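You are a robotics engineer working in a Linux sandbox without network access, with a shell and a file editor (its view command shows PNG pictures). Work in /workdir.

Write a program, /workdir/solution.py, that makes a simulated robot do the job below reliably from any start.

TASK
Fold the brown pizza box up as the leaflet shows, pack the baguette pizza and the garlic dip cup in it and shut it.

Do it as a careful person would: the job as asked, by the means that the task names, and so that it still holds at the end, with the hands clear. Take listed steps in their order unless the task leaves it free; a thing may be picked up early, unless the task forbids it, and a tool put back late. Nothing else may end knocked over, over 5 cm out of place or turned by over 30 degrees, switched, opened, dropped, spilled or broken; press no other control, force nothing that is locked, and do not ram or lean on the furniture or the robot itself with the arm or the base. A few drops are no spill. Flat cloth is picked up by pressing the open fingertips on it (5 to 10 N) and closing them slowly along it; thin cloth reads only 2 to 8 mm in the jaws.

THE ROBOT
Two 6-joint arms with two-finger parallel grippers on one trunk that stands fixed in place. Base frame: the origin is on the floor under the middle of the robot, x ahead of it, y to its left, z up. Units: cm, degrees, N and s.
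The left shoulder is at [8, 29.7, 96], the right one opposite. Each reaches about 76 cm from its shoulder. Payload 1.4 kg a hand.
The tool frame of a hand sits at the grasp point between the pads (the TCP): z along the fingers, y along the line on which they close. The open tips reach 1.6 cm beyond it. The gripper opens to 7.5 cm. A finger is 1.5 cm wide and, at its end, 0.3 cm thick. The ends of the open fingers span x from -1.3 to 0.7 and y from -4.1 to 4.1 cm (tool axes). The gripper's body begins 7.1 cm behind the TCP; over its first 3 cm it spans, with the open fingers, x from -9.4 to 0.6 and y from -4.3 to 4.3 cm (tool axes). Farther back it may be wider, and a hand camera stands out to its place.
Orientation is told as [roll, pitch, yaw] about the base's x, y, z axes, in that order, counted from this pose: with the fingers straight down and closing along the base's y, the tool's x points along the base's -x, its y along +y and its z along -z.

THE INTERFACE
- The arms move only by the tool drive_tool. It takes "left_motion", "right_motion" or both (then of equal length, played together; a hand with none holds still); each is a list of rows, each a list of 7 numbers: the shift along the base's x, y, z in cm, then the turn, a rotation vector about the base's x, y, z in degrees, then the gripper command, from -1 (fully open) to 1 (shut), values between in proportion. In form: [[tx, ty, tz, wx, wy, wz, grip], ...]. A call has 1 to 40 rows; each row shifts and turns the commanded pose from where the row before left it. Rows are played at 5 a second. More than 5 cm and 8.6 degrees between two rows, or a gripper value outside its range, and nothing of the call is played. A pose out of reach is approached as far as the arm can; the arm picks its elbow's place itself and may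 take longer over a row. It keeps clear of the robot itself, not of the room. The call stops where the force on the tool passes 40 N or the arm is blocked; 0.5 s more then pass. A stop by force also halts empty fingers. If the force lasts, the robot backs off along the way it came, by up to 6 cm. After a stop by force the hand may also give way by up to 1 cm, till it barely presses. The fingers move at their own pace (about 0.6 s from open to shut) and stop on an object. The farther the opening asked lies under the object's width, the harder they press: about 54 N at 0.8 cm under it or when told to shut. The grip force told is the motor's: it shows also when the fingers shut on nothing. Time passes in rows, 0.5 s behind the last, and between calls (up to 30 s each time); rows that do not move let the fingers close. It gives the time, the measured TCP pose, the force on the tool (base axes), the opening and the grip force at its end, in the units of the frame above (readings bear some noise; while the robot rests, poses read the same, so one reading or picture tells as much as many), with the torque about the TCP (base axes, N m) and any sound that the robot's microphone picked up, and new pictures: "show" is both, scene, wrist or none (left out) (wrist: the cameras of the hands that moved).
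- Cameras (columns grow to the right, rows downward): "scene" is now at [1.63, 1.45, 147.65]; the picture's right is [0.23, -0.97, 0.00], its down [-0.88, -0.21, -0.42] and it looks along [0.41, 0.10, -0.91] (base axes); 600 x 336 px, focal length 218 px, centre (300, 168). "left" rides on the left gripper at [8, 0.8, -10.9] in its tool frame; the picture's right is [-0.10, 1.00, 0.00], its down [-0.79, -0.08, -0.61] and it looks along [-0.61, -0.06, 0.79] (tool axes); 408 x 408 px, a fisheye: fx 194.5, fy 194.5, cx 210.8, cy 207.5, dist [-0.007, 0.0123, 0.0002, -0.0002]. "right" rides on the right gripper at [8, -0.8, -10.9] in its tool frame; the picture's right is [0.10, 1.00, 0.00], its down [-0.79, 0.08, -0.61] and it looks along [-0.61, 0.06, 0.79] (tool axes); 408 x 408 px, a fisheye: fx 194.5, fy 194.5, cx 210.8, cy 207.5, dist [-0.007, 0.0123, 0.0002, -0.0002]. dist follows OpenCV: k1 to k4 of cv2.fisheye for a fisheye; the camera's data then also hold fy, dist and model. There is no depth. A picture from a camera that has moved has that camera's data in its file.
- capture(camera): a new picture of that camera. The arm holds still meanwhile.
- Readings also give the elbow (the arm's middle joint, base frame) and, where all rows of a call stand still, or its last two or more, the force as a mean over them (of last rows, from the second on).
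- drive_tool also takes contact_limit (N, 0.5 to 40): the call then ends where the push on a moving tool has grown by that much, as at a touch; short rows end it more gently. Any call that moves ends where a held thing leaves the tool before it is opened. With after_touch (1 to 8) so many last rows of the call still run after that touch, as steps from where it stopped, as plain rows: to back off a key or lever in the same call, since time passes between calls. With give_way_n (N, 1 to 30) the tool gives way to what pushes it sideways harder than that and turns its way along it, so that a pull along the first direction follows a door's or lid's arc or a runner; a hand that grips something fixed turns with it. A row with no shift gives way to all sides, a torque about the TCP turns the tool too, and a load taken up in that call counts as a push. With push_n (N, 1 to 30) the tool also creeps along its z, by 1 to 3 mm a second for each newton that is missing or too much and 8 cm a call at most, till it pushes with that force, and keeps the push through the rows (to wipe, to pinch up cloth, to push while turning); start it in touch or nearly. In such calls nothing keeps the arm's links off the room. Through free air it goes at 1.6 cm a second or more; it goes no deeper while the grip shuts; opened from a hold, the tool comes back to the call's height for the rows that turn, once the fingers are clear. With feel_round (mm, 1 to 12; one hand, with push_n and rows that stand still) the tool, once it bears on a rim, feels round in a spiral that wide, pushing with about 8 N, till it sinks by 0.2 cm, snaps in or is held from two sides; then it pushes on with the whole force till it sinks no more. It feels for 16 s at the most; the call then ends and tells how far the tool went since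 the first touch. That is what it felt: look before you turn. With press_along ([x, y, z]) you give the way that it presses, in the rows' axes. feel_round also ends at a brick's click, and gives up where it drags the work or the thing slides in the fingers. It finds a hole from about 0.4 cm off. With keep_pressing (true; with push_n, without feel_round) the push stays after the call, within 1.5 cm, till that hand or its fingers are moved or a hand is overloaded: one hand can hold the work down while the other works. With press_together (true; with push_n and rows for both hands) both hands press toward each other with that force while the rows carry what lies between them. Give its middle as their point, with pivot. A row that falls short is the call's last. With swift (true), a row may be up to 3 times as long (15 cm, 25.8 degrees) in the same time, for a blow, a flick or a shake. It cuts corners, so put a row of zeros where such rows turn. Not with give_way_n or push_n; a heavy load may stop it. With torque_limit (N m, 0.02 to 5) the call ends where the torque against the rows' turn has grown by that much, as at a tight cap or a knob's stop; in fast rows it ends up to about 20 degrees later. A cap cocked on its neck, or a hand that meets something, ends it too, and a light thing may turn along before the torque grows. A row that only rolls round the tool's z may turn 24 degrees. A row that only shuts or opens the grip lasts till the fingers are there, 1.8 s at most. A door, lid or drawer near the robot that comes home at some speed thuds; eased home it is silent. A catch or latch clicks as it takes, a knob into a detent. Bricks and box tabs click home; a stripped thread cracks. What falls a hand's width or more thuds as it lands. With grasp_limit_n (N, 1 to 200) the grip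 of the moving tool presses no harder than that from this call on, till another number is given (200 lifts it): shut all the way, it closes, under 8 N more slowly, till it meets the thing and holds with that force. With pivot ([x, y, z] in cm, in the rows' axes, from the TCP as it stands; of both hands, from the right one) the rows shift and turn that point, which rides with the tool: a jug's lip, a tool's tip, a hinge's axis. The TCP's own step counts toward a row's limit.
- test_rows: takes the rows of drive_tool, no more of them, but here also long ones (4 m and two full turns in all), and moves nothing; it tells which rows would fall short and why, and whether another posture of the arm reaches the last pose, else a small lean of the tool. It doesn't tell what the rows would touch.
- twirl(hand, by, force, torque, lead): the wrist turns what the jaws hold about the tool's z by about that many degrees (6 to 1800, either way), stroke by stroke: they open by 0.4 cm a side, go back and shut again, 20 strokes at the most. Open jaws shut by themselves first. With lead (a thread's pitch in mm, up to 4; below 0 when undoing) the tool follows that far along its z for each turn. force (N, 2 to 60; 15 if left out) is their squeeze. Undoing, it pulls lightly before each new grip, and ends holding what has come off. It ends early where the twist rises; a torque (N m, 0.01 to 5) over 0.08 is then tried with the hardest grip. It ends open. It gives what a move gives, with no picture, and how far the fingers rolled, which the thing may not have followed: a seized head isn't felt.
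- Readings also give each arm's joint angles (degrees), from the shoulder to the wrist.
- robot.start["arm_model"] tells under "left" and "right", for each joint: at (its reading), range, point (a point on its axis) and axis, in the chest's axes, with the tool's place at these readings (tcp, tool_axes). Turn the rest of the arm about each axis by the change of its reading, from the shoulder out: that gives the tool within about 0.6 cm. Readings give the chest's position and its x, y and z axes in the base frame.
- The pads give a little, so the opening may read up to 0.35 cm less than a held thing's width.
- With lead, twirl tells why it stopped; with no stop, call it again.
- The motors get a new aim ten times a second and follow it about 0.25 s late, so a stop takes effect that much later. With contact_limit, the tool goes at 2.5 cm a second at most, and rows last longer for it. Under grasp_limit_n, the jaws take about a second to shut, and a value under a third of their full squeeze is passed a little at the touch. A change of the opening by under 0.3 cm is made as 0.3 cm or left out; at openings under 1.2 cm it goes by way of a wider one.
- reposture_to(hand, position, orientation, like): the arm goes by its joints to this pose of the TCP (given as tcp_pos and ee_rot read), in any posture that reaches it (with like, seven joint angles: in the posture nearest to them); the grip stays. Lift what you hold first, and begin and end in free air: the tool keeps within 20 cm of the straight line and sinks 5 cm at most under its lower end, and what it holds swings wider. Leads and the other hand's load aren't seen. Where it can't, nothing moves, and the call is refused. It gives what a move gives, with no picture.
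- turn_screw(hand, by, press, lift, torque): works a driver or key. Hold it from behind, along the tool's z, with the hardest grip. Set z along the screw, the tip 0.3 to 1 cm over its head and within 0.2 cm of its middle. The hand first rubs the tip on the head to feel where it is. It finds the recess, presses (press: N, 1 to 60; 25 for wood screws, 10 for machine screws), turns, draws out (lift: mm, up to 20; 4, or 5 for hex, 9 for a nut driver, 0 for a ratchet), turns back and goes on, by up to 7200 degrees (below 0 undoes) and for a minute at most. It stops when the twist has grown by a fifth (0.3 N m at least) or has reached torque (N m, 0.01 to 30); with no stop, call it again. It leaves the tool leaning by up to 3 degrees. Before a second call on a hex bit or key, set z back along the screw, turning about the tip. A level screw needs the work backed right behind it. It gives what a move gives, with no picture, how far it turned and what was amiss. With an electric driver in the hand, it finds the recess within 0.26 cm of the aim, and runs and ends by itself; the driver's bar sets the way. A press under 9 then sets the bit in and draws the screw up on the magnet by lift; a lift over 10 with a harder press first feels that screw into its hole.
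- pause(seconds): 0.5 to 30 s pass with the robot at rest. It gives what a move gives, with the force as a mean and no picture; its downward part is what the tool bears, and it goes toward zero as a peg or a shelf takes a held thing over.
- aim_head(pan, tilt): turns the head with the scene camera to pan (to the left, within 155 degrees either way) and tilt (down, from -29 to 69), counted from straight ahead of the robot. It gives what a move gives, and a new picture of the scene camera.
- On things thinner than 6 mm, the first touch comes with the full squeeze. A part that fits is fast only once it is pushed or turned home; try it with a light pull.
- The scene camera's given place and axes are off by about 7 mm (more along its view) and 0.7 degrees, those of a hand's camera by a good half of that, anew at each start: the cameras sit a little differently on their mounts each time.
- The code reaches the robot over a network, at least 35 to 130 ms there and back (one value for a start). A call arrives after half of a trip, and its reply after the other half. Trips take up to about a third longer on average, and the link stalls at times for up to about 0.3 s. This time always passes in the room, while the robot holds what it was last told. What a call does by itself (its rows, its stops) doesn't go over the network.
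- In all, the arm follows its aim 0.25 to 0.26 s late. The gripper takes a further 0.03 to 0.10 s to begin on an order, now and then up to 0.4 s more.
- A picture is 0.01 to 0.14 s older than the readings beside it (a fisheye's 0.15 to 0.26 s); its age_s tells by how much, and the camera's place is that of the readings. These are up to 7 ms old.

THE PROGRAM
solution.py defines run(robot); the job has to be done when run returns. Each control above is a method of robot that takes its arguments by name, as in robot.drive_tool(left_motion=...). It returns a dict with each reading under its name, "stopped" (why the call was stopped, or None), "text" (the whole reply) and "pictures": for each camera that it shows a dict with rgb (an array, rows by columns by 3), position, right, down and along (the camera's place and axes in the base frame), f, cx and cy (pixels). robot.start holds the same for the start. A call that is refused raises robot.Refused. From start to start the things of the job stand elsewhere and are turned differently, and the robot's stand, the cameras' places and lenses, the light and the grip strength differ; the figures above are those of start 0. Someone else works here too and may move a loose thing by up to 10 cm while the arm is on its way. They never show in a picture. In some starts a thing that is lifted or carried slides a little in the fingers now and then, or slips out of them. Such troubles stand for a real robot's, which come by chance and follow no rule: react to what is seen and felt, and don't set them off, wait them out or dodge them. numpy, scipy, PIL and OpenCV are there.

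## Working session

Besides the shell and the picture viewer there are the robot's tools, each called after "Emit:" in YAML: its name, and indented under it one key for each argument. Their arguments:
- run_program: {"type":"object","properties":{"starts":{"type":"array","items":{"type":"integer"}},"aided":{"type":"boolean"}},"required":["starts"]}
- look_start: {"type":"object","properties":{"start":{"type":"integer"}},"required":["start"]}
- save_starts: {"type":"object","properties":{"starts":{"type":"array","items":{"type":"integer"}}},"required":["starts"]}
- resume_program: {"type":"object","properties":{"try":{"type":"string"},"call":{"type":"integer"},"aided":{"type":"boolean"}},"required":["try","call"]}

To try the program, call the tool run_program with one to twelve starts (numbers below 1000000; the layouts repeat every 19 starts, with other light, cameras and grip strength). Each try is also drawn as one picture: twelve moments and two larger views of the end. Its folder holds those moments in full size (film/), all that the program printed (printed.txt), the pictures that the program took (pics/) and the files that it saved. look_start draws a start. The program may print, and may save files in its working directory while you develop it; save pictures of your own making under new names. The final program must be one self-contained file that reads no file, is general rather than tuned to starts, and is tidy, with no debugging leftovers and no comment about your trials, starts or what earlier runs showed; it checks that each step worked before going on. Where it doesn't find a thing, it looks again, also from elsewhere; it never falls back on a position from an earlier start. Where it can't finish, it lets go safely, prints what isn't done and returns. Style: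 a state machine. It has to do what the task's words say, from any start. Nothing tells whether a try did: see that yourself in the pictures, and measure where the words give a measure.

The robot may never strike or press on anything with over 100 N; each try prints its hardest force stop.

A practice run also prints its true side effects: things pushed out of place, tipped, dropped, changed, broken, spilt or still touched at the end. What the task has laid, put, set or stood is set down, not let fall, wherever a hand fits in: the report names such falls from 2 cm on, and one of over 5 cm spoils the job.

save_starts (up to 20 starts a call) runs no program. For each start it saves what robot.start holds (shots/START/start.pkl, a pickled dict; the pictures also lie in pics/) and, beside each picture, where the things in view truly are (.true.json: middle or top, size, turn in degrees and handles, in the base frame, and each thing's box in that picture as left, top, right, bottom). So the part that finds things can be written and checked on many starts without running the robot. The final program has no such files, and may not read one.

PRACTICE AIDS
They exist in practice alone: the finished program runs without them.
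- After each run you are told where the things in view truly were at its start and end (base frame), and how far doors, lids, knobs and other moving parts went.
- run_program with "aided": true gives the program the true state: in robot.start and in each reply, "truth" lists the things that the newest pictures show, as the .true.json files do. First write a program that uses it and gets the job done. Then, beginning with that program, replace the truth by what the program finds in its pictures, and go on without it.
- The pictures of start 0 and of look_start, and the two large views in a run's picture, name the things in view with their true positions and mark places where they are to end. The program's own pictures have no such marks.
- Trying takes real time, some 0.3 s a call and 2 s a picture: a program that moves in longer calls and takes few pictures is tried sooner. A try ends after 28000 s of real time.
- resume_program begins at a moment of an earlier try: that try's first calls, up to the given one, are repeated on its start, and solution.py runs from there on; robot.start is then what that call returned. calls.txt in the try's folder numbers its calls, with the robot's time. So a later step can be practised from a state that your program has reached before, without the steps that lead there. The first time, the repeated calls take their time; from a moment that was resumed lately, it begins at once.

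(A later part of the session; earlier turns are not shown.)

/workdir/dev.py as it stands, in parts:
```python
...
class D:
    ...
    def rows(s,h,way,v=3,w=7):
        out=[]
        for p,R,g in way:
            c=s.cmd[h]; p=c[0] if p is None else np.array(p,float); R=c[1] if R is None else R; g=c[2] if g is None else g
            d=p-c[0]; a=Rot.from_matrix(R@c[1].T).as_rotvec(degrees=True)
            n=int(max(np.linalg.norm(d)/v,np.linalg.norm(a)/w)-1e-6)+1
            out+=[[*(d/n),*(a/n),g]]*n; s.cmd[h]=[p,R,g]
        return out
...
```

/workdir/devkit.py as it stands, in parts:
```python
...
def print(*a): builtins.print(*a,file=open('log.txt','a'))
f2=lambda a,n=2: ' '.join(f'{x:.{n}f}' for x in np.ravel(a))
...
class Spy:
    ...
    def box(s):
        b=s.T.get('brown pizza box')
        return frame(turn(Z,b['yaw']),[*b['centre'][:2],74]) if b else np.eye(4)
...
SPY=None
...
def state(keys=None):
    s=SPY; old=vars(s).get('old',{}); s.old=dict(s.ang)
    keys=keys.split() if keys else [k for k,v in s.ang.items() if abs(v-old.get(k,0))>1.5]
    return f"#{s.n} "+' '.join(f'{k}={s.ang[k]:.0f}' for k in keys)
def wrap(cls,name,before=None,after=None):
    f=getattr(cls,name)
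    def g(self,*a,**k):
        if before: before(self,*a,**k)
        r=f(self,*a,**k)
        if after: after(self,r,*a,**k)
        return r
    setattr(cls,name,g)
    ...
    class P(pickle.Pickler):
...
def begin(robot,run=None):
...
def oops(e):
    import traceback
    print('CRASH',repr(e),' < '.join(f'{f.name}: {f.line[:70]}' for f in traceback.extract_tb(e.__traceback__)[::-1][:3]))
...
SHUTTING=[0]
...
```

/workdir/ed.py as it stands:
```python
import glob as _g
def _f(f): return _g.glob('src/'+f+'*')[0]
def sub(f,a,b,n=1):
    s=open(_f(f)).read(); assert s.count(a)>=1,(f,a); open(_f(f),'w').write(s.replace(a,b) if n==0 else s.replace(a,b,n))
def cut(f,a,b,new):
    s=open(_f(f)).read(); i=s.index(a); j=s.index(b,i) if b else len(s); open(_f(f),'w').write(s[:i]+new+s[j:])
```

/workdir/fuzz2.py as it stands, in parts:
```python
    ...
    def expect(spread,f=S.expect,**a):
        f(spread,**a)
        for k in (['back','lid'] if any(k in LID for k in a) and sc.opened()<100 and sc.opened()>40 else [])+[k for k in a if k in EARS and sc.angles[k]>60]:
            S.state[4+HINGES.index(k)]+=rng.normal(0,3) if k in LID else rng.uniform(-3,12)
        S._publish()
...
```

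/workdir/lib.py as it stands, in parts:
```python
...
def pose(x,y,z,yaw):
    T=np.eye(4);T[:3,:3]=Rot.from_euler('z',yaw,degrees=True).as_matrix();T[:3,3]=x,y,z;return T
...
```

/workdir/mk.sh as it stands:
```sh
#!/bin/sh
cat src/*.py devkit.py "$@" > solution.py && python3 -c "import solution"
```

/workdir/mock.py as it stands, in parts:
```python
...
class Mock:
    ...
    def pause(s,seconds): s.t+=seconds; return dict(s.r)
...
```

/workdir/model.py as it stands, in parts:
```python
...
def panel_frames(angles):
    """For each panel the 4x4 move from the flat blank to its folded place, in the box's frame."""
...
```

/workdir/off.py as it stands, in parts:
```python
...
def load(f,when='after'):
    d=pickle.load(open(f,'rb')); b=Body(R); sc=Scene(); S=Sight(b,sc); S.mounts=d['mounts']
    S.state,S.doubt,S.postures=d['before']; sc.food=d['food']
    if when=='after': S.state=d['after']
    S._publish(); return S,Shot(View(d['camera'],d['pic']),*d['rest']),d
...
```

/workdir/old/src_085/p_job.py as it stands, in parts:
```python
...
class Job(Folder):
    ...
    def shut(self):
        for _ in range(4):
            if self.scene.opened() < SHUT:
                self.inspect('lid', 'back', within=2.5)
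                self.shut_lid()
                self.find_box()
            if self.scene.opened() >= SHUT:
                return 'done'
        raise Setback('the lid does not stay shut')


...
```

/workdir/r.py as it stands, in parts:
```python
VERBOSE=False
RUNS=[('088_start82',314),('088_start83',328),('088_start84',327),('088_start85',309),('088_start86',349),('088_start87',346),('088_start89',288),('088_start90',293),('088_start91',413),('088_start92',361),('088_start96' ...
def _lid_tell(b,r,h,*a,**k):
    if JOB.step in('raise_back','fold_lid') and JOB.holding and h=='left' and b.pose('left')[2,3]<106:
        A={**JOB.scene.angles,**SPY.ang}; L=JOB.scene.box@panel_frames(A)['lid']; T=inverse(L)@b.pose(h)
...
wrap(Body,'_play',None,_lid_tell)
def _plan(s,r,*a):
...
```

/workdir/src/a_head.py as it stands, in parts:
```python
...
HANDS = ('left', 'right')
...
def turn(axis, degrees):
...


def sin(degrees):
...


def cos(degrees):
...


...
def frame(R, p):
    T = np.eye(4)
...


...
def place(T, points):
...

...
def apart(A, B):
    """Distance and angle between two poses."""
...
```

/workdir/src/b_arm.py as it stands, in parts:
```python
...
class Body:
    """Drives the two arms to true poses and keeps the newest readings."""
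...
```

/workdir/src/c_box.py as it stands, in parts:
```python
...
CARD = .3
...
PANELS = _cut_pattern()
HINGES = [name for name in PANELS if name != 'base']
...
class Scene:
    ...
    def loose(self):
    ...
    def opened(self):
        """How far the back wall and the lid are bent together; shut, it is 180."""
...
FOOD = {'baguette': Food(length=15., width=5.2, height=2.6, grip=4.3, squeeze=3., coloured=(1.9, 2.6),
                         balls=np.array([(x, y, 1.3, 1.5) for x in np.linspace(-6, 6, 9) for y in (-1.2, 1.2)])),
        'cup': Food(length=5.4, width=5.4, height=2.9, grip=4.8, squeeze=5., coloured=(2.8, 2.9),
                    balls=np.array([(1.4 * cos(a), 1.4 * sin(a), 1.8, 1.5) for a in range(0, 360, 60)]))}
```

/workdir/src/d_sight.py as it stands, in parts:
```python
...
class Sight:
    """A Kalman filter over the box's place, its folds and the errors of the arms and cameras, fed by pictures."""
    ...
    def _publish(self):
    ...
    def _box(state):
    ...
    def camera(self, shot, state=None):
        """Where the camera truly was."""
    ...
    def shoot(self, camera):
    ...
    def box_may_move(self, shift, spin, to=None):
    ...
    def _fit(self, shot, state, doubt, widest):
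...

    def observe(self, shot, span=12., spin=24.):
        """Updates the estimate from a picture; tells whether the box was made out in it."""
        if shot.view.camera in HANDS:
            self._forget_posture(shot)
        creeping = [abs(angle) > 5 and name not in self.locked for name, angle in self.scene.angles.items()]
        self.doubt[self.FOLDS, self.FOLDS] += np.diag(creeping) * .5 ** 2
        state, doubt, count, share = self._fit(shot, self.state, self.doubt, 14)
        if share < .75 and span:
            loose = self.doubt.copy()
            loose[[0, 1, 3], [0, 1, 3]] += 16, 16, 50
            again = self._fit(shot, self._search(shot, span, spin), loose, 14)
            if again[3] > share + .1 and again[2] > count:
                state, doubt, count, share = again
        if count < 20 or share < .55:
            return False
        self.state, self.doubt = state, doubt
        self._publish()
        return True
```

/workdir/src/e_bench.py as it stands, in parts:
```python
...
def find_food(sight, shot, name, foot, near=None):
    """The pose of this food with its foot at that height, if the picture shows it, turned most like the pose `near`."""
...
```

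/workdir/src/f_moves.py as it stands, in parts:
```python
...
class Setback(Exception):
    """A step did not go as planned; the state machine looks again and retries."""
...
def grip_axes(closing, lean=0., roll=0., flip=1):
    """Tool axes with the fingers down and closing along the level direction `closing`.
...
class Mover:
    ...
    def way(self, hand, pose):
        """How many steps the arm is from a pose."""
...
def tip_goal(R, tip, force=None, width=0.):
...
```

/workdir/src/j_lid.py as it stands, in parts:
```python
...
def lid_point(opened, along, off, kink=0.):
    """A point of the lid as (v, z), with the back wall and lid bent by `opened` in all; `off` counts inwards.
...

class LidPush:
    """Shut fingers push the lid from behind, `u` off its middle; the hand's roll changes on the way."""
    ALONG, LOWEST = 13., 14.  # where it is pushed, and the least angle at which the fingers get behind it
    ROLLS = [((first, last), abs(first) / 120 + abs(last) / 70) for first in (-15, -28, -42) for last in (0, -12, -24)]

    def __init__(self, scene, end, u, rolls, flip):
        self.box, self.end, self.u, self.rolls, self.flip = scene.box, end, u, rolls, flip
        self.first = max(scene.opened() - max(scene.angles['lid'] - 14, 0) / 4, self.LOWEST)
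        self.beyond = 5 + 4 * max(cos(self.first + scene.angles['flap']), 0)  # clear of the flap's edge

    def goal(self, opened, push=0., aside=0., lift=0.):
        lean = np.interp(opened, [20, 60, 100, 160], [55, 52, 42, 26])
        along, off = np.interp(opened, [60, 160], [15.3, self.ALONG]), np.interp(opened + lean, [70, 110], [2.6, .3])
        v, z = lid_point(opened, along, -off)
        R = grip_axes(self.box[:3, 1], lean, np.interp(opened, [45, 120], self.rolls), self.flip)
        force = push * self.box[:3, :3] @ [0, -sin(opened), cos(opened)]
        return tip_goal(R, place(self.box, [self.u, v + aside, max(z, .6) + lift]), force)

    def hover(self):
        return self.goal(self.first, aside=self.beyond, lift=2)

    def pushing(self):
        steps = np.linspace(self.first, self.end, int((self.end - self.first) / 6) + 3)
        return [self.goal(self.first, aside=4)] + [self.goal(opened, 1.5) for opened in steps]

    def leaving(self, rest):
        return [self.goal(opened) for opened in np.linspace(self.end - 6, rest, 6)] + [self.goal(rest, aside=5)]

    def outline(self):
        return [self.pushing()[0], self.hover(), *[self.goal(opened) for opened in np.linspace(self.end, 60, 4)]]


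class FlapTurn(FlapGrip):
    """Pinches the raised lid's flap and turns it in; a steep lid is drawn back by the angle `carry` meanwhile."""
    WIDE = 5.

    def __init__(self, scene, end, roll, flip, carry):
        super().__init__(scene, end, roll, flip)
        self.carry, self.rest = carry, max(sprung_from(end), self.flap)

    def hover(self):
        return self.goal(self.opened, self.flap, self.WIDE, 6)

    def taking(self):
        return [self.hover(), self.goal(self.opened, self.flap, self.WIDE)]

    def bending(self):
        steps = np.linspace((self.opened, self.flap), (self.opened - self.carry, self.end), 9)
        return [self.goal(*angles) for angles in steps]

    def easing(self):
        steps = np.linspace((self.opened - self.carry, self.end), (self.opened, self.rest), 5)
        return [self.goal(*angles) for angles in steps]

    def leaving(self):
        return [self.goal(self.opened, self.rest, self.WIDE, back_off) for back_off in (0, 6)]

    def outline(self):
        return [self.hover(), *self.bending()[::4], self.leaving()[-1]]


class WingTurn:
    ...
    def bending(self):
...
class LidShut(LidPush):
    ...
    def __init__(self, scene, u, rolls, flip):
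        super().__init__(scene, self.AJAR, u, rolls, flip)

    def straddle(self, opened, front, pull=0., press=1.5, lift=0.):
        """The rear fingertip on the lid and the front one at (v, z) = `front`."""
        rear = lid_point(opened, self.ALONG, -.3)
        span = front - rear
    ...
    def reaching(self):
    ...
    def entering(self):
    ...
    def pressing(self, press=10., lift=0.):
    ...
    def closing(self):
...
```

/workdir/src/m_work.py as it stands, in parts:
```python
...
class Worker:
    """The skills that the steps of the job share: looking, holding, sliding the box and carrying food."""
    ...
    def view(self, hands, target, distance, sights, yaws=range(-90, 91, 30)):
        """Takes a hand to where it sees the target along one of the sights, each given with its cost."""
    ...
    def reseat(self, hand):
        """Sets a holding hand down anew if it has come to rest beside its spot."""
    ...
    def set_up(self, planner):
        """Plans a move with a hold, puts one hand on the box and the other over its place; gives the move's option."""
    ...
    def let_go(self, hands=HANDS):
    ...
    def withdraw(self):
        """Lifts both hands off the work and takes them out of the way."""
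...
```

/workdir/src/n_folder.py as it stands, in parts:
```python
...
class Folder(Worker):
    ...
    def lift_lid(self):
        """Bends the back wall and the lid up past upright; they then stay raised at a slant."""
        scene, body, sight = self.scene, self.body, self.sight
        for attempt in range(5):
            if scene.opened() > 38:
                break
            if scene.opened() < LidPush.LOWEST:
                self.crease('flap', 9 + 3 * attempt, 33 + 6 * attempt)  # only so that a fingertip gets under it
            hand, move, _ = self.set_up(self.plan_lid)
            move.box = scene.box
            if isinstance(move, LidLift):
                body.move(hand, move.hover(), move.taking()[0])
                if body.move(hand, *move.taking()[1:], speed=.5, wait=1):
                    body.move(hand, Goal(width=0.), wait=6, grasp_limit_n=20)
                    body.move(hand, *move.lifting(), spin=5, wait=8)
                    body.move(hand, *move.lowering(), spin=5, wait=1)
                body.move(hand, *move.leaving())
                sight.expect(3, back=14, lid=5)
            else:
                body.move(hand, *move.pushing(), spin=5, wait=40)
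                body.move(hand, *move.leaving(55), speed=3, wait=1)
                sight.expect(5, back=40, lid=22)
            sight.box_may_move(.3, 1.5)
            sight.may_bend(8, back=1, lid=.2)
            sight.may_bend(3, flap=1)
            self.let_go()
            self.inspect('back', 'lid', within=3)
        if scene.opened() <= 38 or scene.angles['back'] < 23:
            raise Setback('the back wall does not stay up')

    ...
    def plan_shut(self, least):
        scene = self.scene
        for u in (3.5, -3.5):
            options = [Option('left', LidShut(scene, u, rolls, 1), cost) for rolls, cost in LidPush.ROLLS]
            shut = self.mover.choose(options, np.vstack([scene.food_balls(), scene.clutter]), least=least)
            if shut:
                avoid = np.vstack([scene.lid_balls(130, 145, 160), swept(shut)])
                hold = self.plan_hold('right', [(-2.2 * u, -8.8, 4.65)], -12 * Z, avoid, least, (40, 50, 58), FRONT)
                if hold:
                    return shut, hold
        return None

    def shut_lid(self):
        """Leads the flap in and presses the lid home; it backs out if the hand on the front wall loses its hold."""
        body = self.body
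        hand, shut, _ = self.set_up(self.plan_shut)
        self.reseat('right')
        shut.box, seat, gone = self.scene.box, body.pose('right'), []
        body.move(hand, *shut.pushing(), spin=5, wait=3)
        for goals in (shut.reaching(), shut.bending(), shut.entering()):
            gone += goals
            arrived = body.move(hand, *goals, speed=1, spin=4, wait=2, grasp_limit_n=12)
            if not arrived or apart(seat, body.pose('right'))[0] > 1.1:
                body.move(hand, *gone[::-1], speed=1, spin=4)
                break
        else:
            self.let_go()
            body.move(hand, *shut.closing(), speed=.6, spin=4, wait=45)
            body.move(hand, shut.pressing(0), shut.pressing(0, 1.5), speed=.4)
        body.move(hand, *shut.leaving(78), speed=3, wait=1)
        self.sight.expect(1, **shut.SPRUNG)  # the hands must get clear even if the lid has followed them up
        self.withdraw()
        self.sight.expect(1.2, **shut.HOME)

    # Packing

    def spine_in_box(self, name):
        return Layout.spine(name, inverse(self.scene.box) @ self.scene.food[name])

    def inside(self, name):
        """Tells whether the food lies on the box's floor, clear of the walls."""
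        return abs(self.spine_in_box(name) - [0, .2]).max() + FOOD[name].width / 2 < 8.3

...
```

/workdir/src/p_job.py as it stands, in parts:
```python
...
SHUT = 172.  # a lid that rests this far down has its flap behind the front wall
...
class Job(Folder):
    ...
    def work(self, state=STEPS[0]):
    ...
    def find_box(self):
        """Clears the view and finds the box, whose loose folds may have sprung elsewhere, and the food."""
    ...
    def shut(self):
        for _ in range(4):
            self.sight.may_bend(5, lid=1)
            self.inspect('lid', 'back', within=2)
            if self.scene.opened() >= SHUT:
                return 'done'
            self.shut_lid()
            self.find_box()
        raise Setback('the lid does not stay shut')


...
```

```bash
cd /workdir && cat > t.py <<'E'
from off import *
# wing rear edge vs back ear (v 9.07..9.37, z up to 4.18)
for back in (30,35,45,55,60,66,70,75,80,85,90):
    first=None
    for lid in range(0,150):
        F=panel_frames({**dict.fromkeys(HINGES,90.),'back':back,'lid':lid})['wing+']
        o=np.array(PANELS['wing+'].outline); P=np.vstack([np.linspace(a,b,40) for a,b in zip(o,np.roll(o,-1,0))][:-1])
        Q=place(F,np.c_[P,np.full(len(P),.15)])
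        hit=(Q[:,1]<9.37)&(Q[:,1]>9.07)&(Q[:,2]<4.18)
        if hit.any(): first=lid,Q[hit][0].round(1),P[hit][0].round(1); break
    print(back,first)
E
python3 t.py; sed -n 1,61p src/e_bench.py
```

```text
30 (86, array([8.6, 9.3, 4.1]), array([11.4, 17.2]))
35 (82, array([8.6, 9.4, 4.2]), array([11.2, 16.9]))
45 (76, array([8.6, 9.3, 4.1]), array([10.9, 16.4]))
55 (71, array([8.6, 9.4, 4.2]), array([10.5, 15.8]))
60 (69, array([8.6, 9.4, 4.2]), array([10.2, 15.6]))
66 (67, array([8.6, 9.3, 4.2]), array([10. , 15.3]))
70 (66, array([8.6, 9.4, 4.2]), array([ 9.8, 15. ]))
75 (66, array([8.6, 9.1, 4.2]), array([ 9.7, 15. ]))
80 (71, array([8.6, 9.1, 4.2]), array([ 9.4, 14.8]))
85 (84, array([8.6, 9.1, 4.2]), array([ 9. , 14.6]))
90 (116, array([8.6, 9.1, 4.2]), array([ 8.6, 14.4]))


# ---------------------------------------------------------------- finding the food, the table's edges and the clutter

class TopView:
    """A picture redrawn on a level plane; rows run along the base's x and columns along its y."""

    def __init__(self, sight, shot, level, low, high, cell):
        self.low, self.cell, self.camera = np.array(low, float), cell, sight.camera(shot)
        x, y = np.mgrid[low[0]:high[0]:cell, low[1]:high[1]:cell]
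        self.points = np.stack([x, y, np.full(x.shape, level)], -1)
        self.pixels = shot.view.project(self.camera, self.points)

    def of(self, image):
        return np.float32(sample(np.float32(image), self.pixels))

    def spot(self, row, column):
        return self.low + self.cell * np.array([row, column])

    def hidden(self, balls, margin):
        near = self.points[::4, ::4]
        hidden = behind(balls, self.camera[:3, 3], near.reshape(-1, 3), margin).reshape(near.shape[:2])
        return np.kron(hidden, np.ones((4, 4), bool))[:self.points.shape[0], :self.points.shape[1]]


def food_colour(view, name, top):
    """How much each cell of a top view looks like this food, from 0 to 1."""
    red, blue = view.tint[..., 0], view.tint[..., 2]
    if name == 'cup':
        colour = (np.minimum(red + .07, blue) - .04) / .07
    else:
        colour = np.maximum((red - .2) / .1, (-blue - .32) / .08)
    colour = top.of(np.clip(colour, 0, 1) * view.clear)
    # Overexposure washes the colour out, so such patches count where the colour encloses them.
    disc = cv2.getStructuringElement(cv2.MORPH_ELLIPSE, (2 * round(1.2 / top.cell) + 1,) * 2)
    return np.where(top.of(view.glare) > .5, cv2.morphologyEx(colour, cv2.MORPH_CLOSE, disc), colour)


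def food_template(food, yaw, cell, slant):
    """Positive over the food as seen at this slant, negative in a band round it; the positive part sums to 1."""
    n = int((food.length / 2 + 2) / cell)
    outside = np.inf
    for rise in np.linspace(*food.coloured, 3) - np.mean(food.coloured):
        x, y = np.mgrid[-n:n + 1, -n:n + 1] * cell - rise * slant[:, None, None]
        along, across = x * cos(yaw) + y * sin(yaw), y * cos(yaw) - x * sin(yaw)
        beyond = np.maximum(abs(along) - (food.length - food.width) / 2, 0)
        outside = np.minimum(outside, np.hypot(beyond, across) - food.width / 2)
    template = np.clip(-(outside + .15) / .6, -1, 1) * np.clip((1.2 - outside) / .3, 0, 1)
    return np.float32(template / template[template > 0].sum())


def find_food(sight, shot, name, foot, near=None):
    """The pose of this food with its foot at that height, if the picture shows it, turned most like the pose `near`."""
    food, level = FOOD[name], foot + np.mean(FOOD[name].coloured)
    low, high = ((15, -50), (85, 70)) if near is None else (near[:2, 3] - 22, near[:2, 3] + 22)
    yaw, slant = 0., np.zeros(2)
    for cell, turns in ((.4, np.arange(0, 180, 6.)), (.12, np.arange(-7.5, 8, 1.5))):
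        top = TopView(sight, shot, level, low, high, cell)
        colour = food_colour(shot.view, name, top)
        image, yaws = 2 * colour - top.of(shot.view.clear), yaw + turns * (food.length > food.width)
        templates = [food_template(food, each, cell, slant) for each in np.unique(yaws)]
```

```bash
cd /workdir && cat > e.py <<'E'
from ed import *
cut('j_','class LidPush:','class FlapTurn(','''class LidPush:
    """Shut fingers push the lid from behind, `u` off its middle; the hand's roll changes on the way.

    A lid whose own crease has taken much of the bend is pushed low down at first, so that the back wall rises ahead.
    """
    ALONG, LOWEST = 13., 14.  # where it is pushed in the end, and the least angle at which the fingers get behind it
    KINKED = 24.
    ROLLS = [((first, last), abs(first) / 120 + abs(last) / 70) for first in (-15, -28, -42) for last in (0, -12, -24)]

    def __init__(self, scene, end, u, rolls, flip):
        self.box, self.end, self.u, self.rolls, self.flip = scene.box, end, u, rolls, flip
        crease, self.first_u = scene.angles['lid'], u
        self.kink, self.low, self.rising = (crease, 6., min(90 + crease, 145)) if crease > self.KINKED else (0, 15.3, 60)
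        self.first = max(scene.opened() - max(crease - 14, 0) / 4, self.LOWEST)
        self.beyond = self.aside(self.first) + 4 * max(cos(self.first + scene.angles['flap']), 0)  # clear of the flap

    def aside(self, opened):
        """How far back the fingers go to be out from under the lid."""
        return 5 + (15.3 - self.low) * max(cos(opened), 0)

    def goal(self, opened, push=0., aside=0., lift=0.):
        lean = np.interp(opened, [20, 60, 100, 160], [55, 52, 42, 26])
        along = np.interp(opened, [self.rising, 160], [self.low, self.ALONG])
        u = np.interp(opened, [145, 160], [self.first_u, self.u])
        v, z = lid_point(opened, along, -np.interp(opened + lean, [70, 110], [2.6, .3]), self.kink)
        R = grip_axes(self.box[:3, 1], lean, np.interp(opened, [45, 120], self.rolls), self.flip)
        force = push * max(12 / along, 1) * self.box[:3, :3] @ [0, -sin(opened), cos(opened)]
        return tip_goal(R, place(self.box, [u, v + aside, max(z, .6) + lift]), force)

    def hover(self):
        return self.goal(self.first, aside=self.beyond, lift=2)

    def pushing(self):
        steps = np.linspace(self.first, self.end, int((self.end - self.first) / 6) + 3)
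        return [self.goal(self.first, aside=4)] + [self.goal(opened, 1.5) for opened in steps]

    def leaving(self, rest):
        back = [self.goal(opened) for opened in np.linspace(self.end - 6, rest, 6)]
        return back + [self.goal(rest, aside=self.aside(rest))]

    def outline(self):
        return [self.pushing()[0], self.hover(), *[self.goal(opened) for opened in np.linspace(self.end, 60, 4)]]


''')
sub('j_','''        super().__init__(scene, self.AJAR, u, rolls, flip)
''','''        super().__init__(scene, self.AJAR, u, rolls, flip)
        self.held_at = (-2.2 * u, -8.8, 4.65)
        if self.kink:  # a low push is harder, and would spin the box if it were out of line with the holding hand
            self.first_u = .75 * self.held_at[0]
''')
sub('n_',"[(-2.2 * u, -8.8, 4.65)]","[shut.move.held_at]")
E
python3 e.py && sed -n 70,85p src/j_lid.py && sed -n 112,120p src/j_lid.py && cat > x1.py <<'E'
_p=Body._play
def _play(self,hand,rows,**o):
    if not SHUTTING[0]>1 or o or not JOB.holding: return _p(self,hand,rows,**o)
    parts=[rows[k:k+5] for k in range(0,len(rows),5)]
    while len(parts)>1 and not any(any(r[:6]) for r in parts[-1]): parts[-2:]=[parts[-2]+parts[-1]]
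    return all(_p(self,hand,p,**o) for p in parts)
Body._play=_play
Worker.spot_food=lambda s,shot: None
_m=Body.move
def move(self,hand,*g,**o):
    r=_m(self,hand,*g,**o)
    if SHUTTING[0] and o==dict(spin=5,wait=3):
        s=JOB.sight; keep=s.state.copy(),s.doubt.copy(); s.expect(3,back=90,lid=69)
        for c in ('right','left','scene'):
            sh=s.shoot(c); v=sh.view
            pickle.dump(dict(pic=v.lens,camera=v.camera,rest=sh[1:],before=(s.state.copy(),s.doubt.copy(),dict(s.postures)),after=s.state.copy(),mounts=s.mounts,ang=dict(SPY.ang),T=dict(SPY.T),food=dict(s.scene.food)),open(f'ajar_{SPY.n:04d}.pkl','wb'))
            print('AJAR',c,s._fit(sh,s.state,s.doubt,14)[2:])
        s.state,s.doubt=keep; s._publish()
    return r
Body.move=move
def run(robot):
    job,_=begin(robot,('117_start153',624)); job.step='shut'; job.scene.food.pop('baguette',None)
    try: job.shut_lid()
    except Exception as e: oops(e)
    job.find_box(); job.body.pause(30); job.find_box(); print('END',state(' '.join(SPY.ang)))
E
./mk.sh r.py x1.py
```

```text
class LidPush:
    """Shut fingers push the lid from behind, `u` off its middle; the hand's roll changes on the way.

    A lid whose own crease has taken much of the bend is pushed low down at first, so that the back wall rises ahead.
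    """
    ALONG, LOWEST = 13., 14.  # where it is pushed in the end, and the least angle at which the fingers get behind it
    KINKED = 24.
    ROLLS = [((first, last), abs(first) / 120 + abs(last) / 70) for first in (-15, -28, -42) for last in (0, -12, -24)]

    def __init__(self, scene, end, u, rolls, flip):
        self.box, self.end, self.u, self.rolls, self.flip = scene.box, end, u, rolls, flip
        crease, self.first_u = scene.angles['lid'], u
        self.kink, self.low, self.rising = (crease, 6., min(90 + crease, 145)) if crease > self.KINKED else (0, 15.3, 60)
        self.first = max(scene.opened() - max(crease - 14, 0) / 4, self.LOWEST)
    def outline(self):
        return [self.pushing()[0], self.hover(), *[self.goal(opened) for opened in np.linspace(self.end, 60, 4)]]


class FlapTurn(FlapGrip):
    """Pinches the raised lid's flap and turns it in; a steep lid is drawn back by the angle `carry` meanwhile."""
    WIDE = 5.

    def __init__(self, scene, end, roll, flip, carry):
```

Emit:
resume_program:
  try: "117_start153"
  call: 624
  aided: true

```text
start 153: the program ran to its end; ended at 1675 s after 39 calls; force stops 0; side effects: baguette pizza on the floor; picture: runs/119_start153/film.png
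truly, at the start (base frame, cm): brown pizza box middle [48.4, 15.7, 74.1], turned -8.0 degrees; baguette pizza middle [40.6, -15.4, 75.3], turned 47.0 degrees; brown pizza box inside top [48.5, 15.9, 74.3], turned -8.0 degrees; garlic dip cup middle [66.9, -14.8, 75.4], turned 3.0 degrees; brown pizza box left lid wing middle [41.6, 40.2, 74.1], turned to 0.0 degrees (shut 90.0, open 0.0); brown pizza box lid flap middle [53.2, 49.1, 74.1], turned to 0.0 degrees (shut 90.0, open 0.0); brown pizza box lid middle [51.7, 38.4, 74.1], turned to 0.0 degrees (shut 90.0, open 0.0); brown pizza box left back ear middle [39.0, 28.8, 74.1], turned to 0.0 degrees (shut 90.0, open 0.0); brown pizza box back wall middle [50.1, 27.3, 74.1], turned to -0.0 degrees (shut 90.0, open 0.0); brown pizza box right lid wing middle [61.9, 37.2, 74.1], turned to 0.0 degrees (shut 90.0, open 0.0); folded green t-shirt middle [54.1, 85.8, 76.9], turned -89.0 degrees; folded green t-shirt middle [54.8, 86.1, 74.9], turned -91.0 degrees; brown pizza box left side middle [37.3, 17.3, 74.1], turned to 0.0 degrees (shut 90.0, open 0.0)
truly, at the end (base frame, cm): brown pizza box middle [41.6, 4.9, 74.1], turned -7.0 degrees; baguette pizza middle [33.6, -48.4, 1.3], turned 11.0 degrees; brown pizza box inside top [41.6, 5.1, 74.3], turned -7.0 degrees; garlic dip cup middle [66.9, -14.8, 75.4], turned 3.0 degrees
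truly, parts that move: brown pizza box left lid wing turns from 90 (shut) to 0 (open) degrees: 0 at the start, 0 to 89 on the way, 88.4 at the end; brown pizza box lid flap turns from 90 (shut) to 0 (open) degrees: 0 at the start, 0 to 99.4 on the way, 86.2 at the end; brown pizza box lid turns from 90 (shut) to 0 (open) degrees: 0 at the start, 0 to 93.7 on the way, 93.7 at the end; brown pizza box left back ear turns from 90 (shut) to 0 (open) degrees: 0 at the start, 0 to 94.4 on the way, 94.4 at the end; brown pizza box back wall turns from 90 (shut) to 0 (open) degrees: -0 at the start, -0 to 90.6 on the way, 88.4 at the end; brown pizza box right lid wing turns from 90 (shut) to 0 (open) degrees: 0 at the start, 0 to 88.3 on the way, 88.3 at the end; brown pizza box left side turns from 90 (shut) to 0 (open) degrees: 0 at the start, 0 to 89.5 on the way, 89.5 at the end; brown pizza box wall top turns from 90 (shut) to 0 (open) degrees: 80.6 at the start, 80.6 to 81.6 on the way, 81.6 at the end
```

```bash
cd /workdir && cut -c1-150 $(ls -d runs/*_start153 | tail -1)/log.txt | tail -40
```

```text
  #627 see r ok 0.0 0.2 -0.2 0.4 flap=71/65~1 inner=93/98~0 top=86/81~0
   S r #628 23 30 65 box 41.5 5.8 -8.0 front 0.7 21.4 28.6 rear 24.5 27.4 sq 0.0 F -0 -0 -0 | hold -7.9 -8.3 6.1 F 0 -0 2
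   S r #629 23 30 65 box 41.5 5.9 -8.0 front 0.7 21.3 28.6 rear 24.4 27.4 sq 0.0 F -1 -0 1 | hold -8.0 -8.3 5.4 F -0 -1 5
   S r #630 23 30 65 box 41.5 5.9 -8.0 front 0.8 21.3 28.7 rear 24.4 27.4 sq 0.0 F 0 0 -1 | hold -8.0 -8.4 5.2 F -2 -1 13
   S r #631 23 30 65 box 41.5 5.9 -8.0 front 0.8 21.3 28.7 rear 24.4 27.4 sq 0.0 F 0 -0 -1 | hold -8.1 -8.3 5.1 F -2 -2 12
   S l #632 23 30 65 box 41.5 5.9 -8.0 front -2.2 28.7 29.3 rear 29.4 29.1 sq 0.1 F 0 -0 -0 | hold -8.0 -8.4 5.1 F -1 -1 12
   S l #633 23 30 65 box 41.5 5.9 -8.0 front -4.1 30.2 22.3 rear 30.2 22.3 sq 7.7 F -4 -1 -2 | hold -8.1 -8.3 5.1 F -2 -2 13
   S l #634 23 30 65 box 41.5 5.9 -8.0 front -4.8 32.3 16.7 rear 32.3 16.7 sq 7.5 F 1 -1 1 | hold -8.1 -8.3 5.1 F -1 -2 12
   S l #635 23 30 65 box 41.5 5.9 -8.0 front -4.8 34.5 11.2 rear 34.5 11.2 sq 7.6 F 1 2 0 | hold -8.1 -8.3 5.1 F -1 -2 12
   S l #636 23 30 65 box 41.5 5.9 -8.0 front -5.5 31.0 7.3 rear 31.0 7.3 sq 7.5 F 2 2 -1 | hold -8.1 -8.3 5.1 F -2 -1 14
   S l #637 23 30 65 box 41.5 5.9 -8.0 front -6.0 29.1 6.8 rear 29.1 6.8 sq 7.7 F -0 0 -1 | hold -8.1 -8.3 5.1 F -2 -0 12
  #638 see l ok -0.1 0.1 -0.2 0.6 flap=70/65~1 inner=93/98~0 top=86/81~0
  reseat -7.7 -8.8 4.7 bears -8.1 -8.7 4.8
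   S l #639 23 30 65 box 41.5 5.9 -8.0 front -6.5 19.4 6.0 rear 19.4 6.0 sq 7.4 F -1 1 -2 | hold -8.1 -8.4 5.2 F 0 0 12
   S l #640 41 35 65 box 41.5 5.9 -8.0 front -7.2 13.7 8.5 rear 13.7 8.5 sq 7.4 F 2 2 -1 | hold -8.1 -8.4 5.2 F -1 -0 13
   S l #641 57 50 65 box 41.5 5.9 -8.0 front -8.1 9.6 9.3 rear 9.6 9.3 sq 7.4 F 3 3 -1 | hold -8.1 -8.4 5.2 F -2 -0 14
   S l #642 78 56 65 box 41.5 5.9 -8.0 front -8.6 5.9 8.1 rear 5.9 8.1 sq 7.1 F 2 1 -0 | hold -8.1 -8.4 5.2 F -2 -1 12
   S l #643 90 60 65 box 41.5 5.9 -8.0 front -7.0 1.1 8.4 rear 1.1 8.4 sq 7.7 F -2 1 0 | hold -8.1 -8.4 5.2 F -1 -0 12
   S l #644 91 74 65 box 41.5 5.8 -8.0 front 2.6 -2.5 8.2 rear -2.5 8.2 sq 7.0 F -0 2 0 | hold -8.1 -8.3 5.2 F -1 -1 13
AJAR right (np.int64(212), np.float64(0.9422222222222222))
AJAR left (np.int64(201), np.float64(1.0100502512562815))
AJAR scene (np.int64(206), np.float64(1.0))
   S l #648 91 72 65 box 41.5 5.8 -8.0 front 3.3 -9.5 8.7 rear -2.2 8.4 sq 0.9 F -1 1 1 | hold -8.1 -8.2 5.2 F -1 -0 14
  #649 box moved -0.2 0.4 2.0
   S l #649 86 82 88 box 41.3 6.2 -6.0 front 3.5 -8.3 6.7 rear -3.4 7.6 sq 1.5 F -1 0 -0 | hold -8.1 -8.3 5.2 F -0 -0 11
   S l #650 86 88 99 box 41.2 6.4 -5.0 front 3.5 -8.3 4.6 rear -3.9 6.2 sq 0.6 F -1 -0 3 | hold -8.1 -8.4 5.2 F -1 -0 13
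   S r #651 86 88 92 box 41.2 6.8 -4.0 front 3.3 -8.5 4.6 rear -4.1 6.3 sq 0.0 F -2 1 2 | hold -7.9 -8.8 10.9 F -0 2 -2
  #652 box moved 0.0 -1.5 -3.0
   S l #653 89 93 87 box 41.2 5.3 -7.0 front 3.4 -8.6 5.3 rear -2.2 4.4 sq 0.1 F -0 0 13 | hold -7.6 -7.7 10.9 F -1 -0 -1
  #654 box moved 0.4 -0.4 0.0
   S l #654 88 94 86 box 41.6 4.9 -7.0 front 3.2 -8.9 6.6 rear -2.5 5.4 sq 0.0 F 0 1 0 | hold -8.0 -7.4 10.9 F -1 0 -1
   S l #655 88 94 86 box 41.6 4.9 -7.0 front -5.7 21.1 9.2 rear 21.9 8.3 sq 0.2 F -1 -0 1 | hold -8.0 -7.4 10.9 F -0 -0 -0
   S l #656 88 94 86 box 41.6 4.9 -7.0 front -5.6 21.2 8.5 rear 21.2 8.5 sq 0.1 F 0 -0 1 | hold -8.0 -7.4 10.9 F -0 0 -1
   S l #657 88 94 86 box 41.6 4.9 -7.0 front -23.8 42.4 28.1 rear 42.4 28.1 sq 0.0 F 0 0 0 | hold -8.0 -7.4 10.9 F -0 0 -0
   S r #658 88 94 86 box 41.6 4.9 -7.0 front -23.8 42.4 28.1 rear 42.4 28.1 sq 0.0 F -0 0 -0 | hold -11.5 -57.3 28.5 F 0 0 0
  #660 find True -0.0 0.3 -0.2 -0.4 flap=71/86 lid=86/94 bear+=86/90
  #663 find True -0.0 0.1 -0.2 -0.3 flap=71/86 lid=89/94 bear+=86/90
END #663 flap=86 inner=97 front=89 top=82 lid=94 side+=89 wing-=88 wing+=88 side-=90 bear+=90 back=88 bear-=94 fear-=90 fear+=90
```

```bash
cd /workdir && cat > t.py <<'E'
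from off import *
for f in sorted(glob.glob('runs/119_start153/ajar_*.pkl')):
    out=[]
    for spin in (0,-3,-6,-10,-15,-25,-42,8):
        S,sh,d=load(f); at=place(S.scene.box,[-7.7,-8.8,0])
        B=frame(np.eye(3),at)@frame(turn(Z,-spin),0*Z)@frame(np.eye(3),-at)@S.scene.box
        S.box_may_move(0,0,B); loose=S.doubt.copy(); loose[[0,1,3],[0,1,3]]+=1,1,25
        t=time.time(); x,_,c,s=S._fit(sh,S.state,loose,14); a=apart(S._box(x),B)
        out.append(f'{spin}: n{c} {s:.2f} off {a[0]:.1f}/{a[1]:.0f}')
    print(sh.view.camera,' | '.join(out),f'{time.time()-t:.1f}s')
E
python3 t.py; cat > t2.py <<'E'
from off import *
# food visible in last head pictures of finished dev runs (shut) vs before the shut (open)
for d0 in sorted(glob.glob('runs/101_*')+glob.glob('runs/112_*')+glob.glob('runs/100_*')):
    L=open(d0+'/log.txt').read().split('\n'); n=[int(l.split()[0][1:]) for l in L if ' find True' in l]
    out=[]
    for k in n[-2:]:
        try: S,sh,d=load(f'{d0}/shot_{k:04d}.pkl')
        except Exception as e: out.append('-'); continue
        seen=[]
        for name in FOOD:
            p=find_food(S,sh,name,S.scene.table+CARD,S.scene.box)
            if p is not None: seen.append(f'{name[0]}{apart(p,S.scene.box)[0]:.0f}')
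        out.append(f"{S.scene.opened():.0f}:{seen}")
    print(d0[5:],*out)
E
python3 t2.py
```

```text
right 0: n211 0.94 off 0.2/0 | -3: n210 0.94 off 0.4/3 | -6: n210 0.94 off 1.0/6 | -10: n210 0.94 off 1.8/10 | -15: n188 0.76 off 2.5/15 | -25: n45 0.17 off 2.1/7 | -42: n44 0.16 off 2.7/9 | 8: n212 0.94 off 1.8/8 0.1s
left 0: n196 0.98 off 0.1/0 | -3: n195 0.97 off 0.7/3 | -6: n197 0.98 off 1.3/6 | -10: n197 0.98 off 2.1/10 | -15: n197 0.98 off 3.1/15 | -25: n81 0.59 off 3.0/24 | -42: n8 0.09 off 1.2/6 | 8: n196 0.98 off 1.4/8 0.1s
scene 0: n233 1.00 off 0.3/1 | -3: n231 1.01 off 0.9/4 | -6: n231 1.01 off 1.5/7 | -10: n206 1.00 off 2.2/10 | -15: n206 1.00 off 3.2/15 | -25: n218 1.03 off 5.2/25 | -42: n41 0.17 off 4.2/3 | 8: n227 1.00 off 1.4/7 0.1s
100_start119 46:['b2', 'c6'] 177:['b2']
100_start120 49:['b3', 'c6'] 177:['b1']
100_start121 43:['b2', 'c6'] 177:['b2']
100_start122 43:['b2', 'c7'] 175:['b3']
100_start123 46:['b2', 'c6'] 178:['b3']
100_start124 50:['b2', 'c7'] 166:['b7']
100_start125 26:['b2', 'c6'] 178:['b3']
100_start126 51:['b2', 'c6'] 179:['b2']
100_start127 47:['b3', 'c6'] 181:['b8']
100_start128 47:['b6', 'c11'] 98:['b7', 'c12']
100_start129 56:['b2', 'c5'] 56:['b2', 'c5']
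100_start130 165:['b7'] 165:['b7']
101_start124 55:['b2', 'c7'] 176:['b3']
101_start125 38:['b3', 'c3'] 178:['b3']
101_start127 45:['b1', 'c7'] 176:['b2']
101_start128 32:['b2', 'c7'] 177:['b2']
101_start129 44:['b1', 'c6'] 177:['b3']
101_start130 45:['b2', 'c6'] 178:['b2']
101_start131 56:['b2', 'c5'] 176:['b3']
101_start132 51:['b2', 'c6'] 176:['b3']
101_start133 45:['b2', 'c6'] 178:['b4']
101_start134 57:['b3', 'c7'] 177:['b2']
101_start135 41:['b2', 'c6'] 178:['b2']
101_start136 52:['b2', 'c6'] 178:['b3']
112_start1057 49:['b1', 'c6'] 178:['b2']
112_start1059 32:['b2', 'c7'] 175:['b1']
112_start1128 49:['b2', 'c5'] 177:['b2']
112_start147 49:['b2', 'c7'] 177:['b3']
112_start24 55:['b2', 'c6'] 178:['b3']
112_start25 51:['b2', 'c6'] 177:['b3']
```

```bash
cd /workdir && cat > t2.py <<'E'
from off import *
for d0 in sorted(glob.glob('runs/101_*')+glob.glob('runs/112_*')+glob.glob('runs/100_*')+glob.glob('runs/085_*')+glob.glob('runs/088_*')):
    L=open(d0+'/log.txt').read().split('\n'); n=[int(l.split()[0][1:]) for l in L if ' find True' in l]
    if not n: continue
    out=[]
    for f in [f for f in sorted(glob.glob(d0+'/shot_*.pkl')) if int(f[-8:-4])>=n[-1]][:4]:
        try: S,sh,d=load(f)
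        except Exception as e: continue
        if S.scene.opened()<160: continue
        S.doubt=np.diag(np.minimum(np.diag(S.doubt),1)); S.expect(3,back=S.scene.angles['back'],lid=S.scene.angles['lid'])
        x,_,c,s=S._fit(sh,S.state,S.doubt,14)
        out.append(f"{sh.view.camera[0]} {S.scene.opened():.0f}/{d['ang']['back']+d['ang']['lid']:.0f} n{c} {s:.2f} |")
    if out: print(d0[5:],*out)
E
python3 t2.py
```

```text
088_start82 s 178/182 n316 1.00 |
088_start83 s 178/182 n322 1.00 |
088_start84 s 177/182 n312 1.00 |
088_start85 s 178/182 n360 1.00 |
088_start86 s 174/182 n326 1.00 |
088_start87 s 176/182 n310 1.00 |
088_start89 s 177/180 n314 0.99 |
088_start90 s 175/182 n329 1.00 |
088_start91 s 177/182 n309 1.00 |
088_start92 s 175/182 n327 1.00 |
088_start96 s 177/182 n319 1.00 |
088_start97 s 178/182 n357 1.00 |
100_start119 s 177/182 n350 1.00 | l 177/182 n280 0.93 |
100_start120 s 177/182 n317 1.00 | l 175/182 n342 0.85 |
100_start121 s 177/182 n324 1.00 | l 177/182 n340 0.92 |
100_start122 s 175/182 n308 1.00 | r 178/182 n332 0.97 |
100_start123 s 178/182 n321 1.00 | l 177/182 n343 0.90 |
100_start124 s 166/162 n229 0.73 | l 166/162 n202 0.68 | l 173/162 n213 0.73 |
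100_start125 s 178/182 n313 1.00 | l 177/182 n274 0.91 |
100_start126 s 179/182 n360 1.00 | l 177/182 n345 0.93 |
100_start127 s 181/162 n193 0.64 | l 181/162 n122 0.54 | l 180/162 n228 0.71 |
100_start130 s 165/164 n312 1.00 | r 165/164 n234 0.86 |
101_start124 s 176/182 n311 1.00 | l 177/182 n400 0.92 |
101_start125 s 178/182 n311 1.00 | l 177/182 n254 0.94 |
101_start127 s 176/182 n354 1.00 | l 179/182 n353 0.98 |
101_start128 s 177/182 n315 1.00 | r 178/182 n316 0.98 |
101_start129 s 177/182 n316 1.00 | l 177/182 n361 0.97 |
101_start130 s 178/182 n359 1.00 | l 177/182 n344 0.92 |
101_start131 s 176/182 n309 1.00 | l 175/182 n342 0.85 |
101_start132 s 176/182 n327 1.00 | l 177/182 n336 0.93 |
101_start133 s 178/182 n356 1.00 | l 177/182 n346 0.94 |
101_start134 s 177/182 n326 1.00 | l 179/182 n345 0.96 |
101_start135 s 178/182 n320 1.00 | l 177/182 n415 0.94 |
101_start136 s 178/182 n311 1.00 | l 177/182 n331 0.91 |
112_start1057 s 178/182 n325 0.99 | l 176/182 n379 0.90 |
112_start1059 s 175/182 n351 1.00 | r 179/182 n336 0.98 |
112_start1128 s 177/182 n329 1.00 | l 174/182 n335 0.84 |
112_start147 s 177/182 n318 1.00 | l 177/182 n348 0.93 |
112_start24 s 178/182 n355 1.00 | l 177/182 n347 0.93 |
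112_start25 s 177/182 n321 1.00 | l 177/182 n415 0.94 |
```

```bash
cd /workdir && cat > e.py <<'E'
from ed import *
cut('j_','class LidPush:','class FlapTurn(','''class LidPush:
    """Shut fingers push the lid from behind, `u` off its middle; the hand's roll changes on the way.

    A lid whose own crease has taken much of the bend is pushed low down, so that the back wall rises ahead of it.
    """
    ALONG, LOWEST = 13., 14.  # where it is pushed in the end, and the least angle at which the fingers get behind it
    KINKED = 24.
    ROLLS = [((first, last), abs(first) / 120 + abs(last) / 70) for first in (-15, -28, -42) for last in (0, -12, -24)]

    def __init__(self, scene, end, u, rolls, flip):
        self.box, self.end, self.first_u, self.u, self.rolls, self.flip = scene.box, end, u, u, rolls, flip
        self.first = max(scene.opened() - max(scene.angles['lid'] - 14, 0) / 4, self.LOWEST)
        self.beyond = 5 + 4 * max(cos(self.first + scene.angles['flap']), 0)  # clear of the flap's edge
        self.kink, self.alongs = 0., ([60, 160], [15.3, self.ALONG])
        if scene.angles['lid'] > self.KINKED:
            self.kink = scene.angles['lid']
            self.alongs = [50, 68, min(90 + self.kink, 145), 160], [15.3, 6, 6, self.ALONG]

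    def goal(self, opened, push=0., aside=0., lift=0.):
        lean = np.interp(opened, [20, 60, 100, 160], [55, 52, 42, 26])
        along, off = np.interp(opened, *self.alongs), np.interp(opened + lean, [70, 110], [2.6, .3])
        u, (v, z) = np.interp(opened, [145, 160], [self.first_u, self.u]), lid_point(opened, along, -off, self.kink)
        R = grip_axes(self.box[:3, 1], lean, np.interp(opened, [45, 120], self.rolls), self.flip)
        force = push * max(12 / along, 1) * self.box[:3, :3] @ [0, -sin(opened), cos(opened)]
        return tip_goal(R, place(self.box, [u, v + aside, max(z, .6) + lift]), force)

    def hover(self):
        return self.goal(self.first, aside=self.beyond, lift=2)

    def pushing(self):
        steps = np.linspace(self.first, self.end, int((self.end - self.first) / 6) + 3)
        return [self.goal(self.first, aside=4)] + [self.goal(opened, 1.5) for opened in steps]

    def leaving(self, rest):
        return [self.goal(opened) for opened in np.linspace(self.end - 6, rest, 6)] + [self.goal(rest, aside=5)]

    def outline(self):
        return [self.pushing()[0], self.hover(), *[self.goal(opened) for opened in np.linspace(self.end, 60, 4)]]


''')
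sub('d_','''    def observe(self, shot, span=12., spin=24.):''','''    def confirms(self, camera, least):
        """Tells whether a new picture shows the `least` share of the box's outline about where it is taken to be."""
        loose = self.doubt.copy()
        loose[[0, 1, 3], [0, 1, 3]] += 1, 1, 25
        state, _, count, share = self._fit(self.shoot(camera), self.state, loose, 14)
        shift, spin = apart(self._box(state), self.scene.box)
        return count >= 20 and share >= least and shift < 1.8 and spin < 8

    def observe(self, shot, span=12., spin=24.):''')
cut('n_','    def shut_lid(self):','    # Packing','''    def tuck_in(self, hand, shut, seat):
        """Leads the flap in and presses the lid home; it backs out if the hand on the front wall leaves its seat."""
        body, gone = self.body, []
        for goals in (shut.reaching(), shut.bending(), shut.entering()):
            gone += goals
            arrived = body.move(hand, *goals, speed=1, spin=4, wait=2, grasp_limit_n=12)
            if not arrived or apart(seat, body.pose('right'))[0] > 1.1:
                body.move(hand, *gone[::-1], speed=1, spin=4)
                return
        self.let_go()
        body.move(hand, *shut.closing(), speed=.6, spin=4, wait=45)
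        body.move(hand, shut.pressing(0), shut.pressing(0, 1.5), speed=.4)

    def shut_lid(self):
        """Pushes the lid ajar and, if the box has stayed in its place under that, shuts it."""
        body, sight = self.body, self.sight
        hand, shut, _ = self.set_up(self.plan_shut)
        self.reseat('right')
        shut.box, seat = self.scene.box, body.pose('right')
        body.move(hand, *shut.pushing(), spin=5, wait=3)
        sight.expect(3, back=90, lid=shut.AJAR - 90)
        if any(sight.confirms(camera, .55) for camera in ('scene', *HANDS)):
            self.tuck_in(hand, shut, seat)
        body.move(hand, *shut.leaving(78), speed=3, wait=1)
        sight.expect(1, **shut.SPRUNG)  # the hands must get clear even if the lid has followed them up
        self.withdraw()
        sight.expect(1.2, **shut.HOME)

''')
sub('n_','''        for attempt in range(5):
            if scene.opened() > 38:
                break
''','''        for attempt in range(6):
            if scene.opened() > 38 and scene.angles['back'] > 23:
                return
''')
sub('n_','''        if scene.opened() <= 38 or scene.angles['back'] < 23:
            raise Setback('the back wall does not stay up')''','''        raise Setback('the back wall does not stay up')''')
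sub('p_','''            if self.scene.opened() >= SHUT:
                return 'done'
            self.shut_lid()
            self.find_box()''','''            if self.scene.opened() < SHUT:
                self.shut_lid()
            else:
                self.withdraw()
                if self.sight.confirms('scene', .86):
                    return 'done'
            self.find_box()''')
E
python3 e.py && cat > x1.py <<'E'
Worker.spot_food=lambda s,shot: None
wrap(Sight,'confirms',None,lambda s,r,c,l: print('CONFIRM',c,l,r))
_f=Sight._fit
def _fit(s,*a):
    import sys
    r=_f(s,*a)
    if sys._getframe(1).f_code.co_name=='confirms': print('   fit',r[2],f2(r[3]),f2(apart(s._box(r[0]),s.scene.box),1))
    return r
Sight._fit=_fit
LidPush.KINKED=99
wrap(Folder,'shut_lid',None,lambda s,r: setattr(LidPush,'KINKED',24))
def run(robot):
    job,_=begin(robot,('117_start153',624)); job.scene.food.pop('baguette',None)
    try: job.work('shut')
    except Exception as e: oops(e)
    print('END',state(' '.join(SPY.ang)))
E
./mk.sh r.py x1.py
```

```text
(no output)
```

Emit:
resume_program:
  try: "117_start153"
  call: 624
  aided: true

```text
start 153: the program ran to its end; ended at 1839 s after 86 calls; force stops 0; side effects: baguette pizza on the floor; picture: runs/120_start153/film.png
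truly, at the start (base frame, cm): brown pizza box middle [48.4, 15.7, 74.1], turned -8.0 degrees; baguette pizza middle [40.6, -15.4, 75.3], turned 47.0 degrees; brown pizza box inside top [48.5, 15.9, 74.3], turned -8.0 degrees; garlic dip cup middle [66.9, -14.8, 75.4], turned 3.0 degrees; brown pizza box left lid wing middle [41.6, 40.2, 74.1], turned to 0.0 degrees (shut 90.0, open 0.0); brown pizza box lid flap middle [53.2, 49.1, 74.1], turned to 0.0 degrees (shut 90.0, open 0.0); brown pizza box lid middle [51.7, 38.4, 74.1], turned to 0.0 degrees (shut 90.0, open 0.0); brown pizza box left back ear middle [39.0, 28.8, 74.1], turned to 0.0 degrees (shut 90.0, open 0.0); brown pizza box back wall middle [50.1, 27.3, 74.1], turned to -0.0 degrees (shut 90.0, open 0.0); brown pizza box right lid wing middle [61.9, 37.2, 74.1], turned to 0.0 degrees (shut 90.0, open 0.0); folded green t-shirt middle [54.1, 85.8, 76.9], turned -89.0 degrees; folded green t-shirt middle [54.8, 86.1, 74.9], turned -91.0 degrees; brown pizza box left side middle [37.3, 17.3, 74.1], turned to 0.0 degrees (shut 90.0, open 0.0)
truly, at the end (base frame, cm): brown pizza box middle [44.3, 5.6, 74.1], turned -10.0 degrees; baguette pizza middle [33.6, -48.4, 1.3], turned 11.0 degrees; brown pizza box inside top [44.3, 5.8, 74.3], turned -10.0 degrees; garlic dip cup middle [66.9, -14.8, 75.4], turned 3.0 degrees
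truly, parts that move: brown pizza box left lid wing turns from 90 (shut) to 0 (open) degrees: 0 at the start, 0 to 89 on the way, 88.4 at the end; brown pizza box lid flap turns from 90 (shut) to 0 (open) degrees: 0 at the start, 0 to 102.9 on the way, 86 at the end; brown pizza box lid turns from 90 (shut) to 0 (open) degrees: 0 at the start, 0 to 93.9 on the way, 93.9 at the end; brown pizza box left back ear turns from 90 (shut) to 0 (open) degrees: 0 at the start, 0 to 105 on the way, 91 at the end; brown pizza box back wall turns from 90 (shut) to 0 (open) degrees: -0 at the start, -0 to 90.6 on the way, 88.2 at the end; brown pizza box right lid wing turns from 90 (shut) to 0 (open) degrees: 0 at the start, 0 to 88.3 on the way, 88.1 at the end; brown pizza box left side turns from 90 (shut) to 0 (open) degrees: 0 at the start, 0 to 89.5 on the way, 89.5 at the end; brown pizza box wall top turns from 90 (shut) to 0 (open) degrees: 80.6 at the start, 80.6 to 83.9 on the way, 83.9 at the end
```

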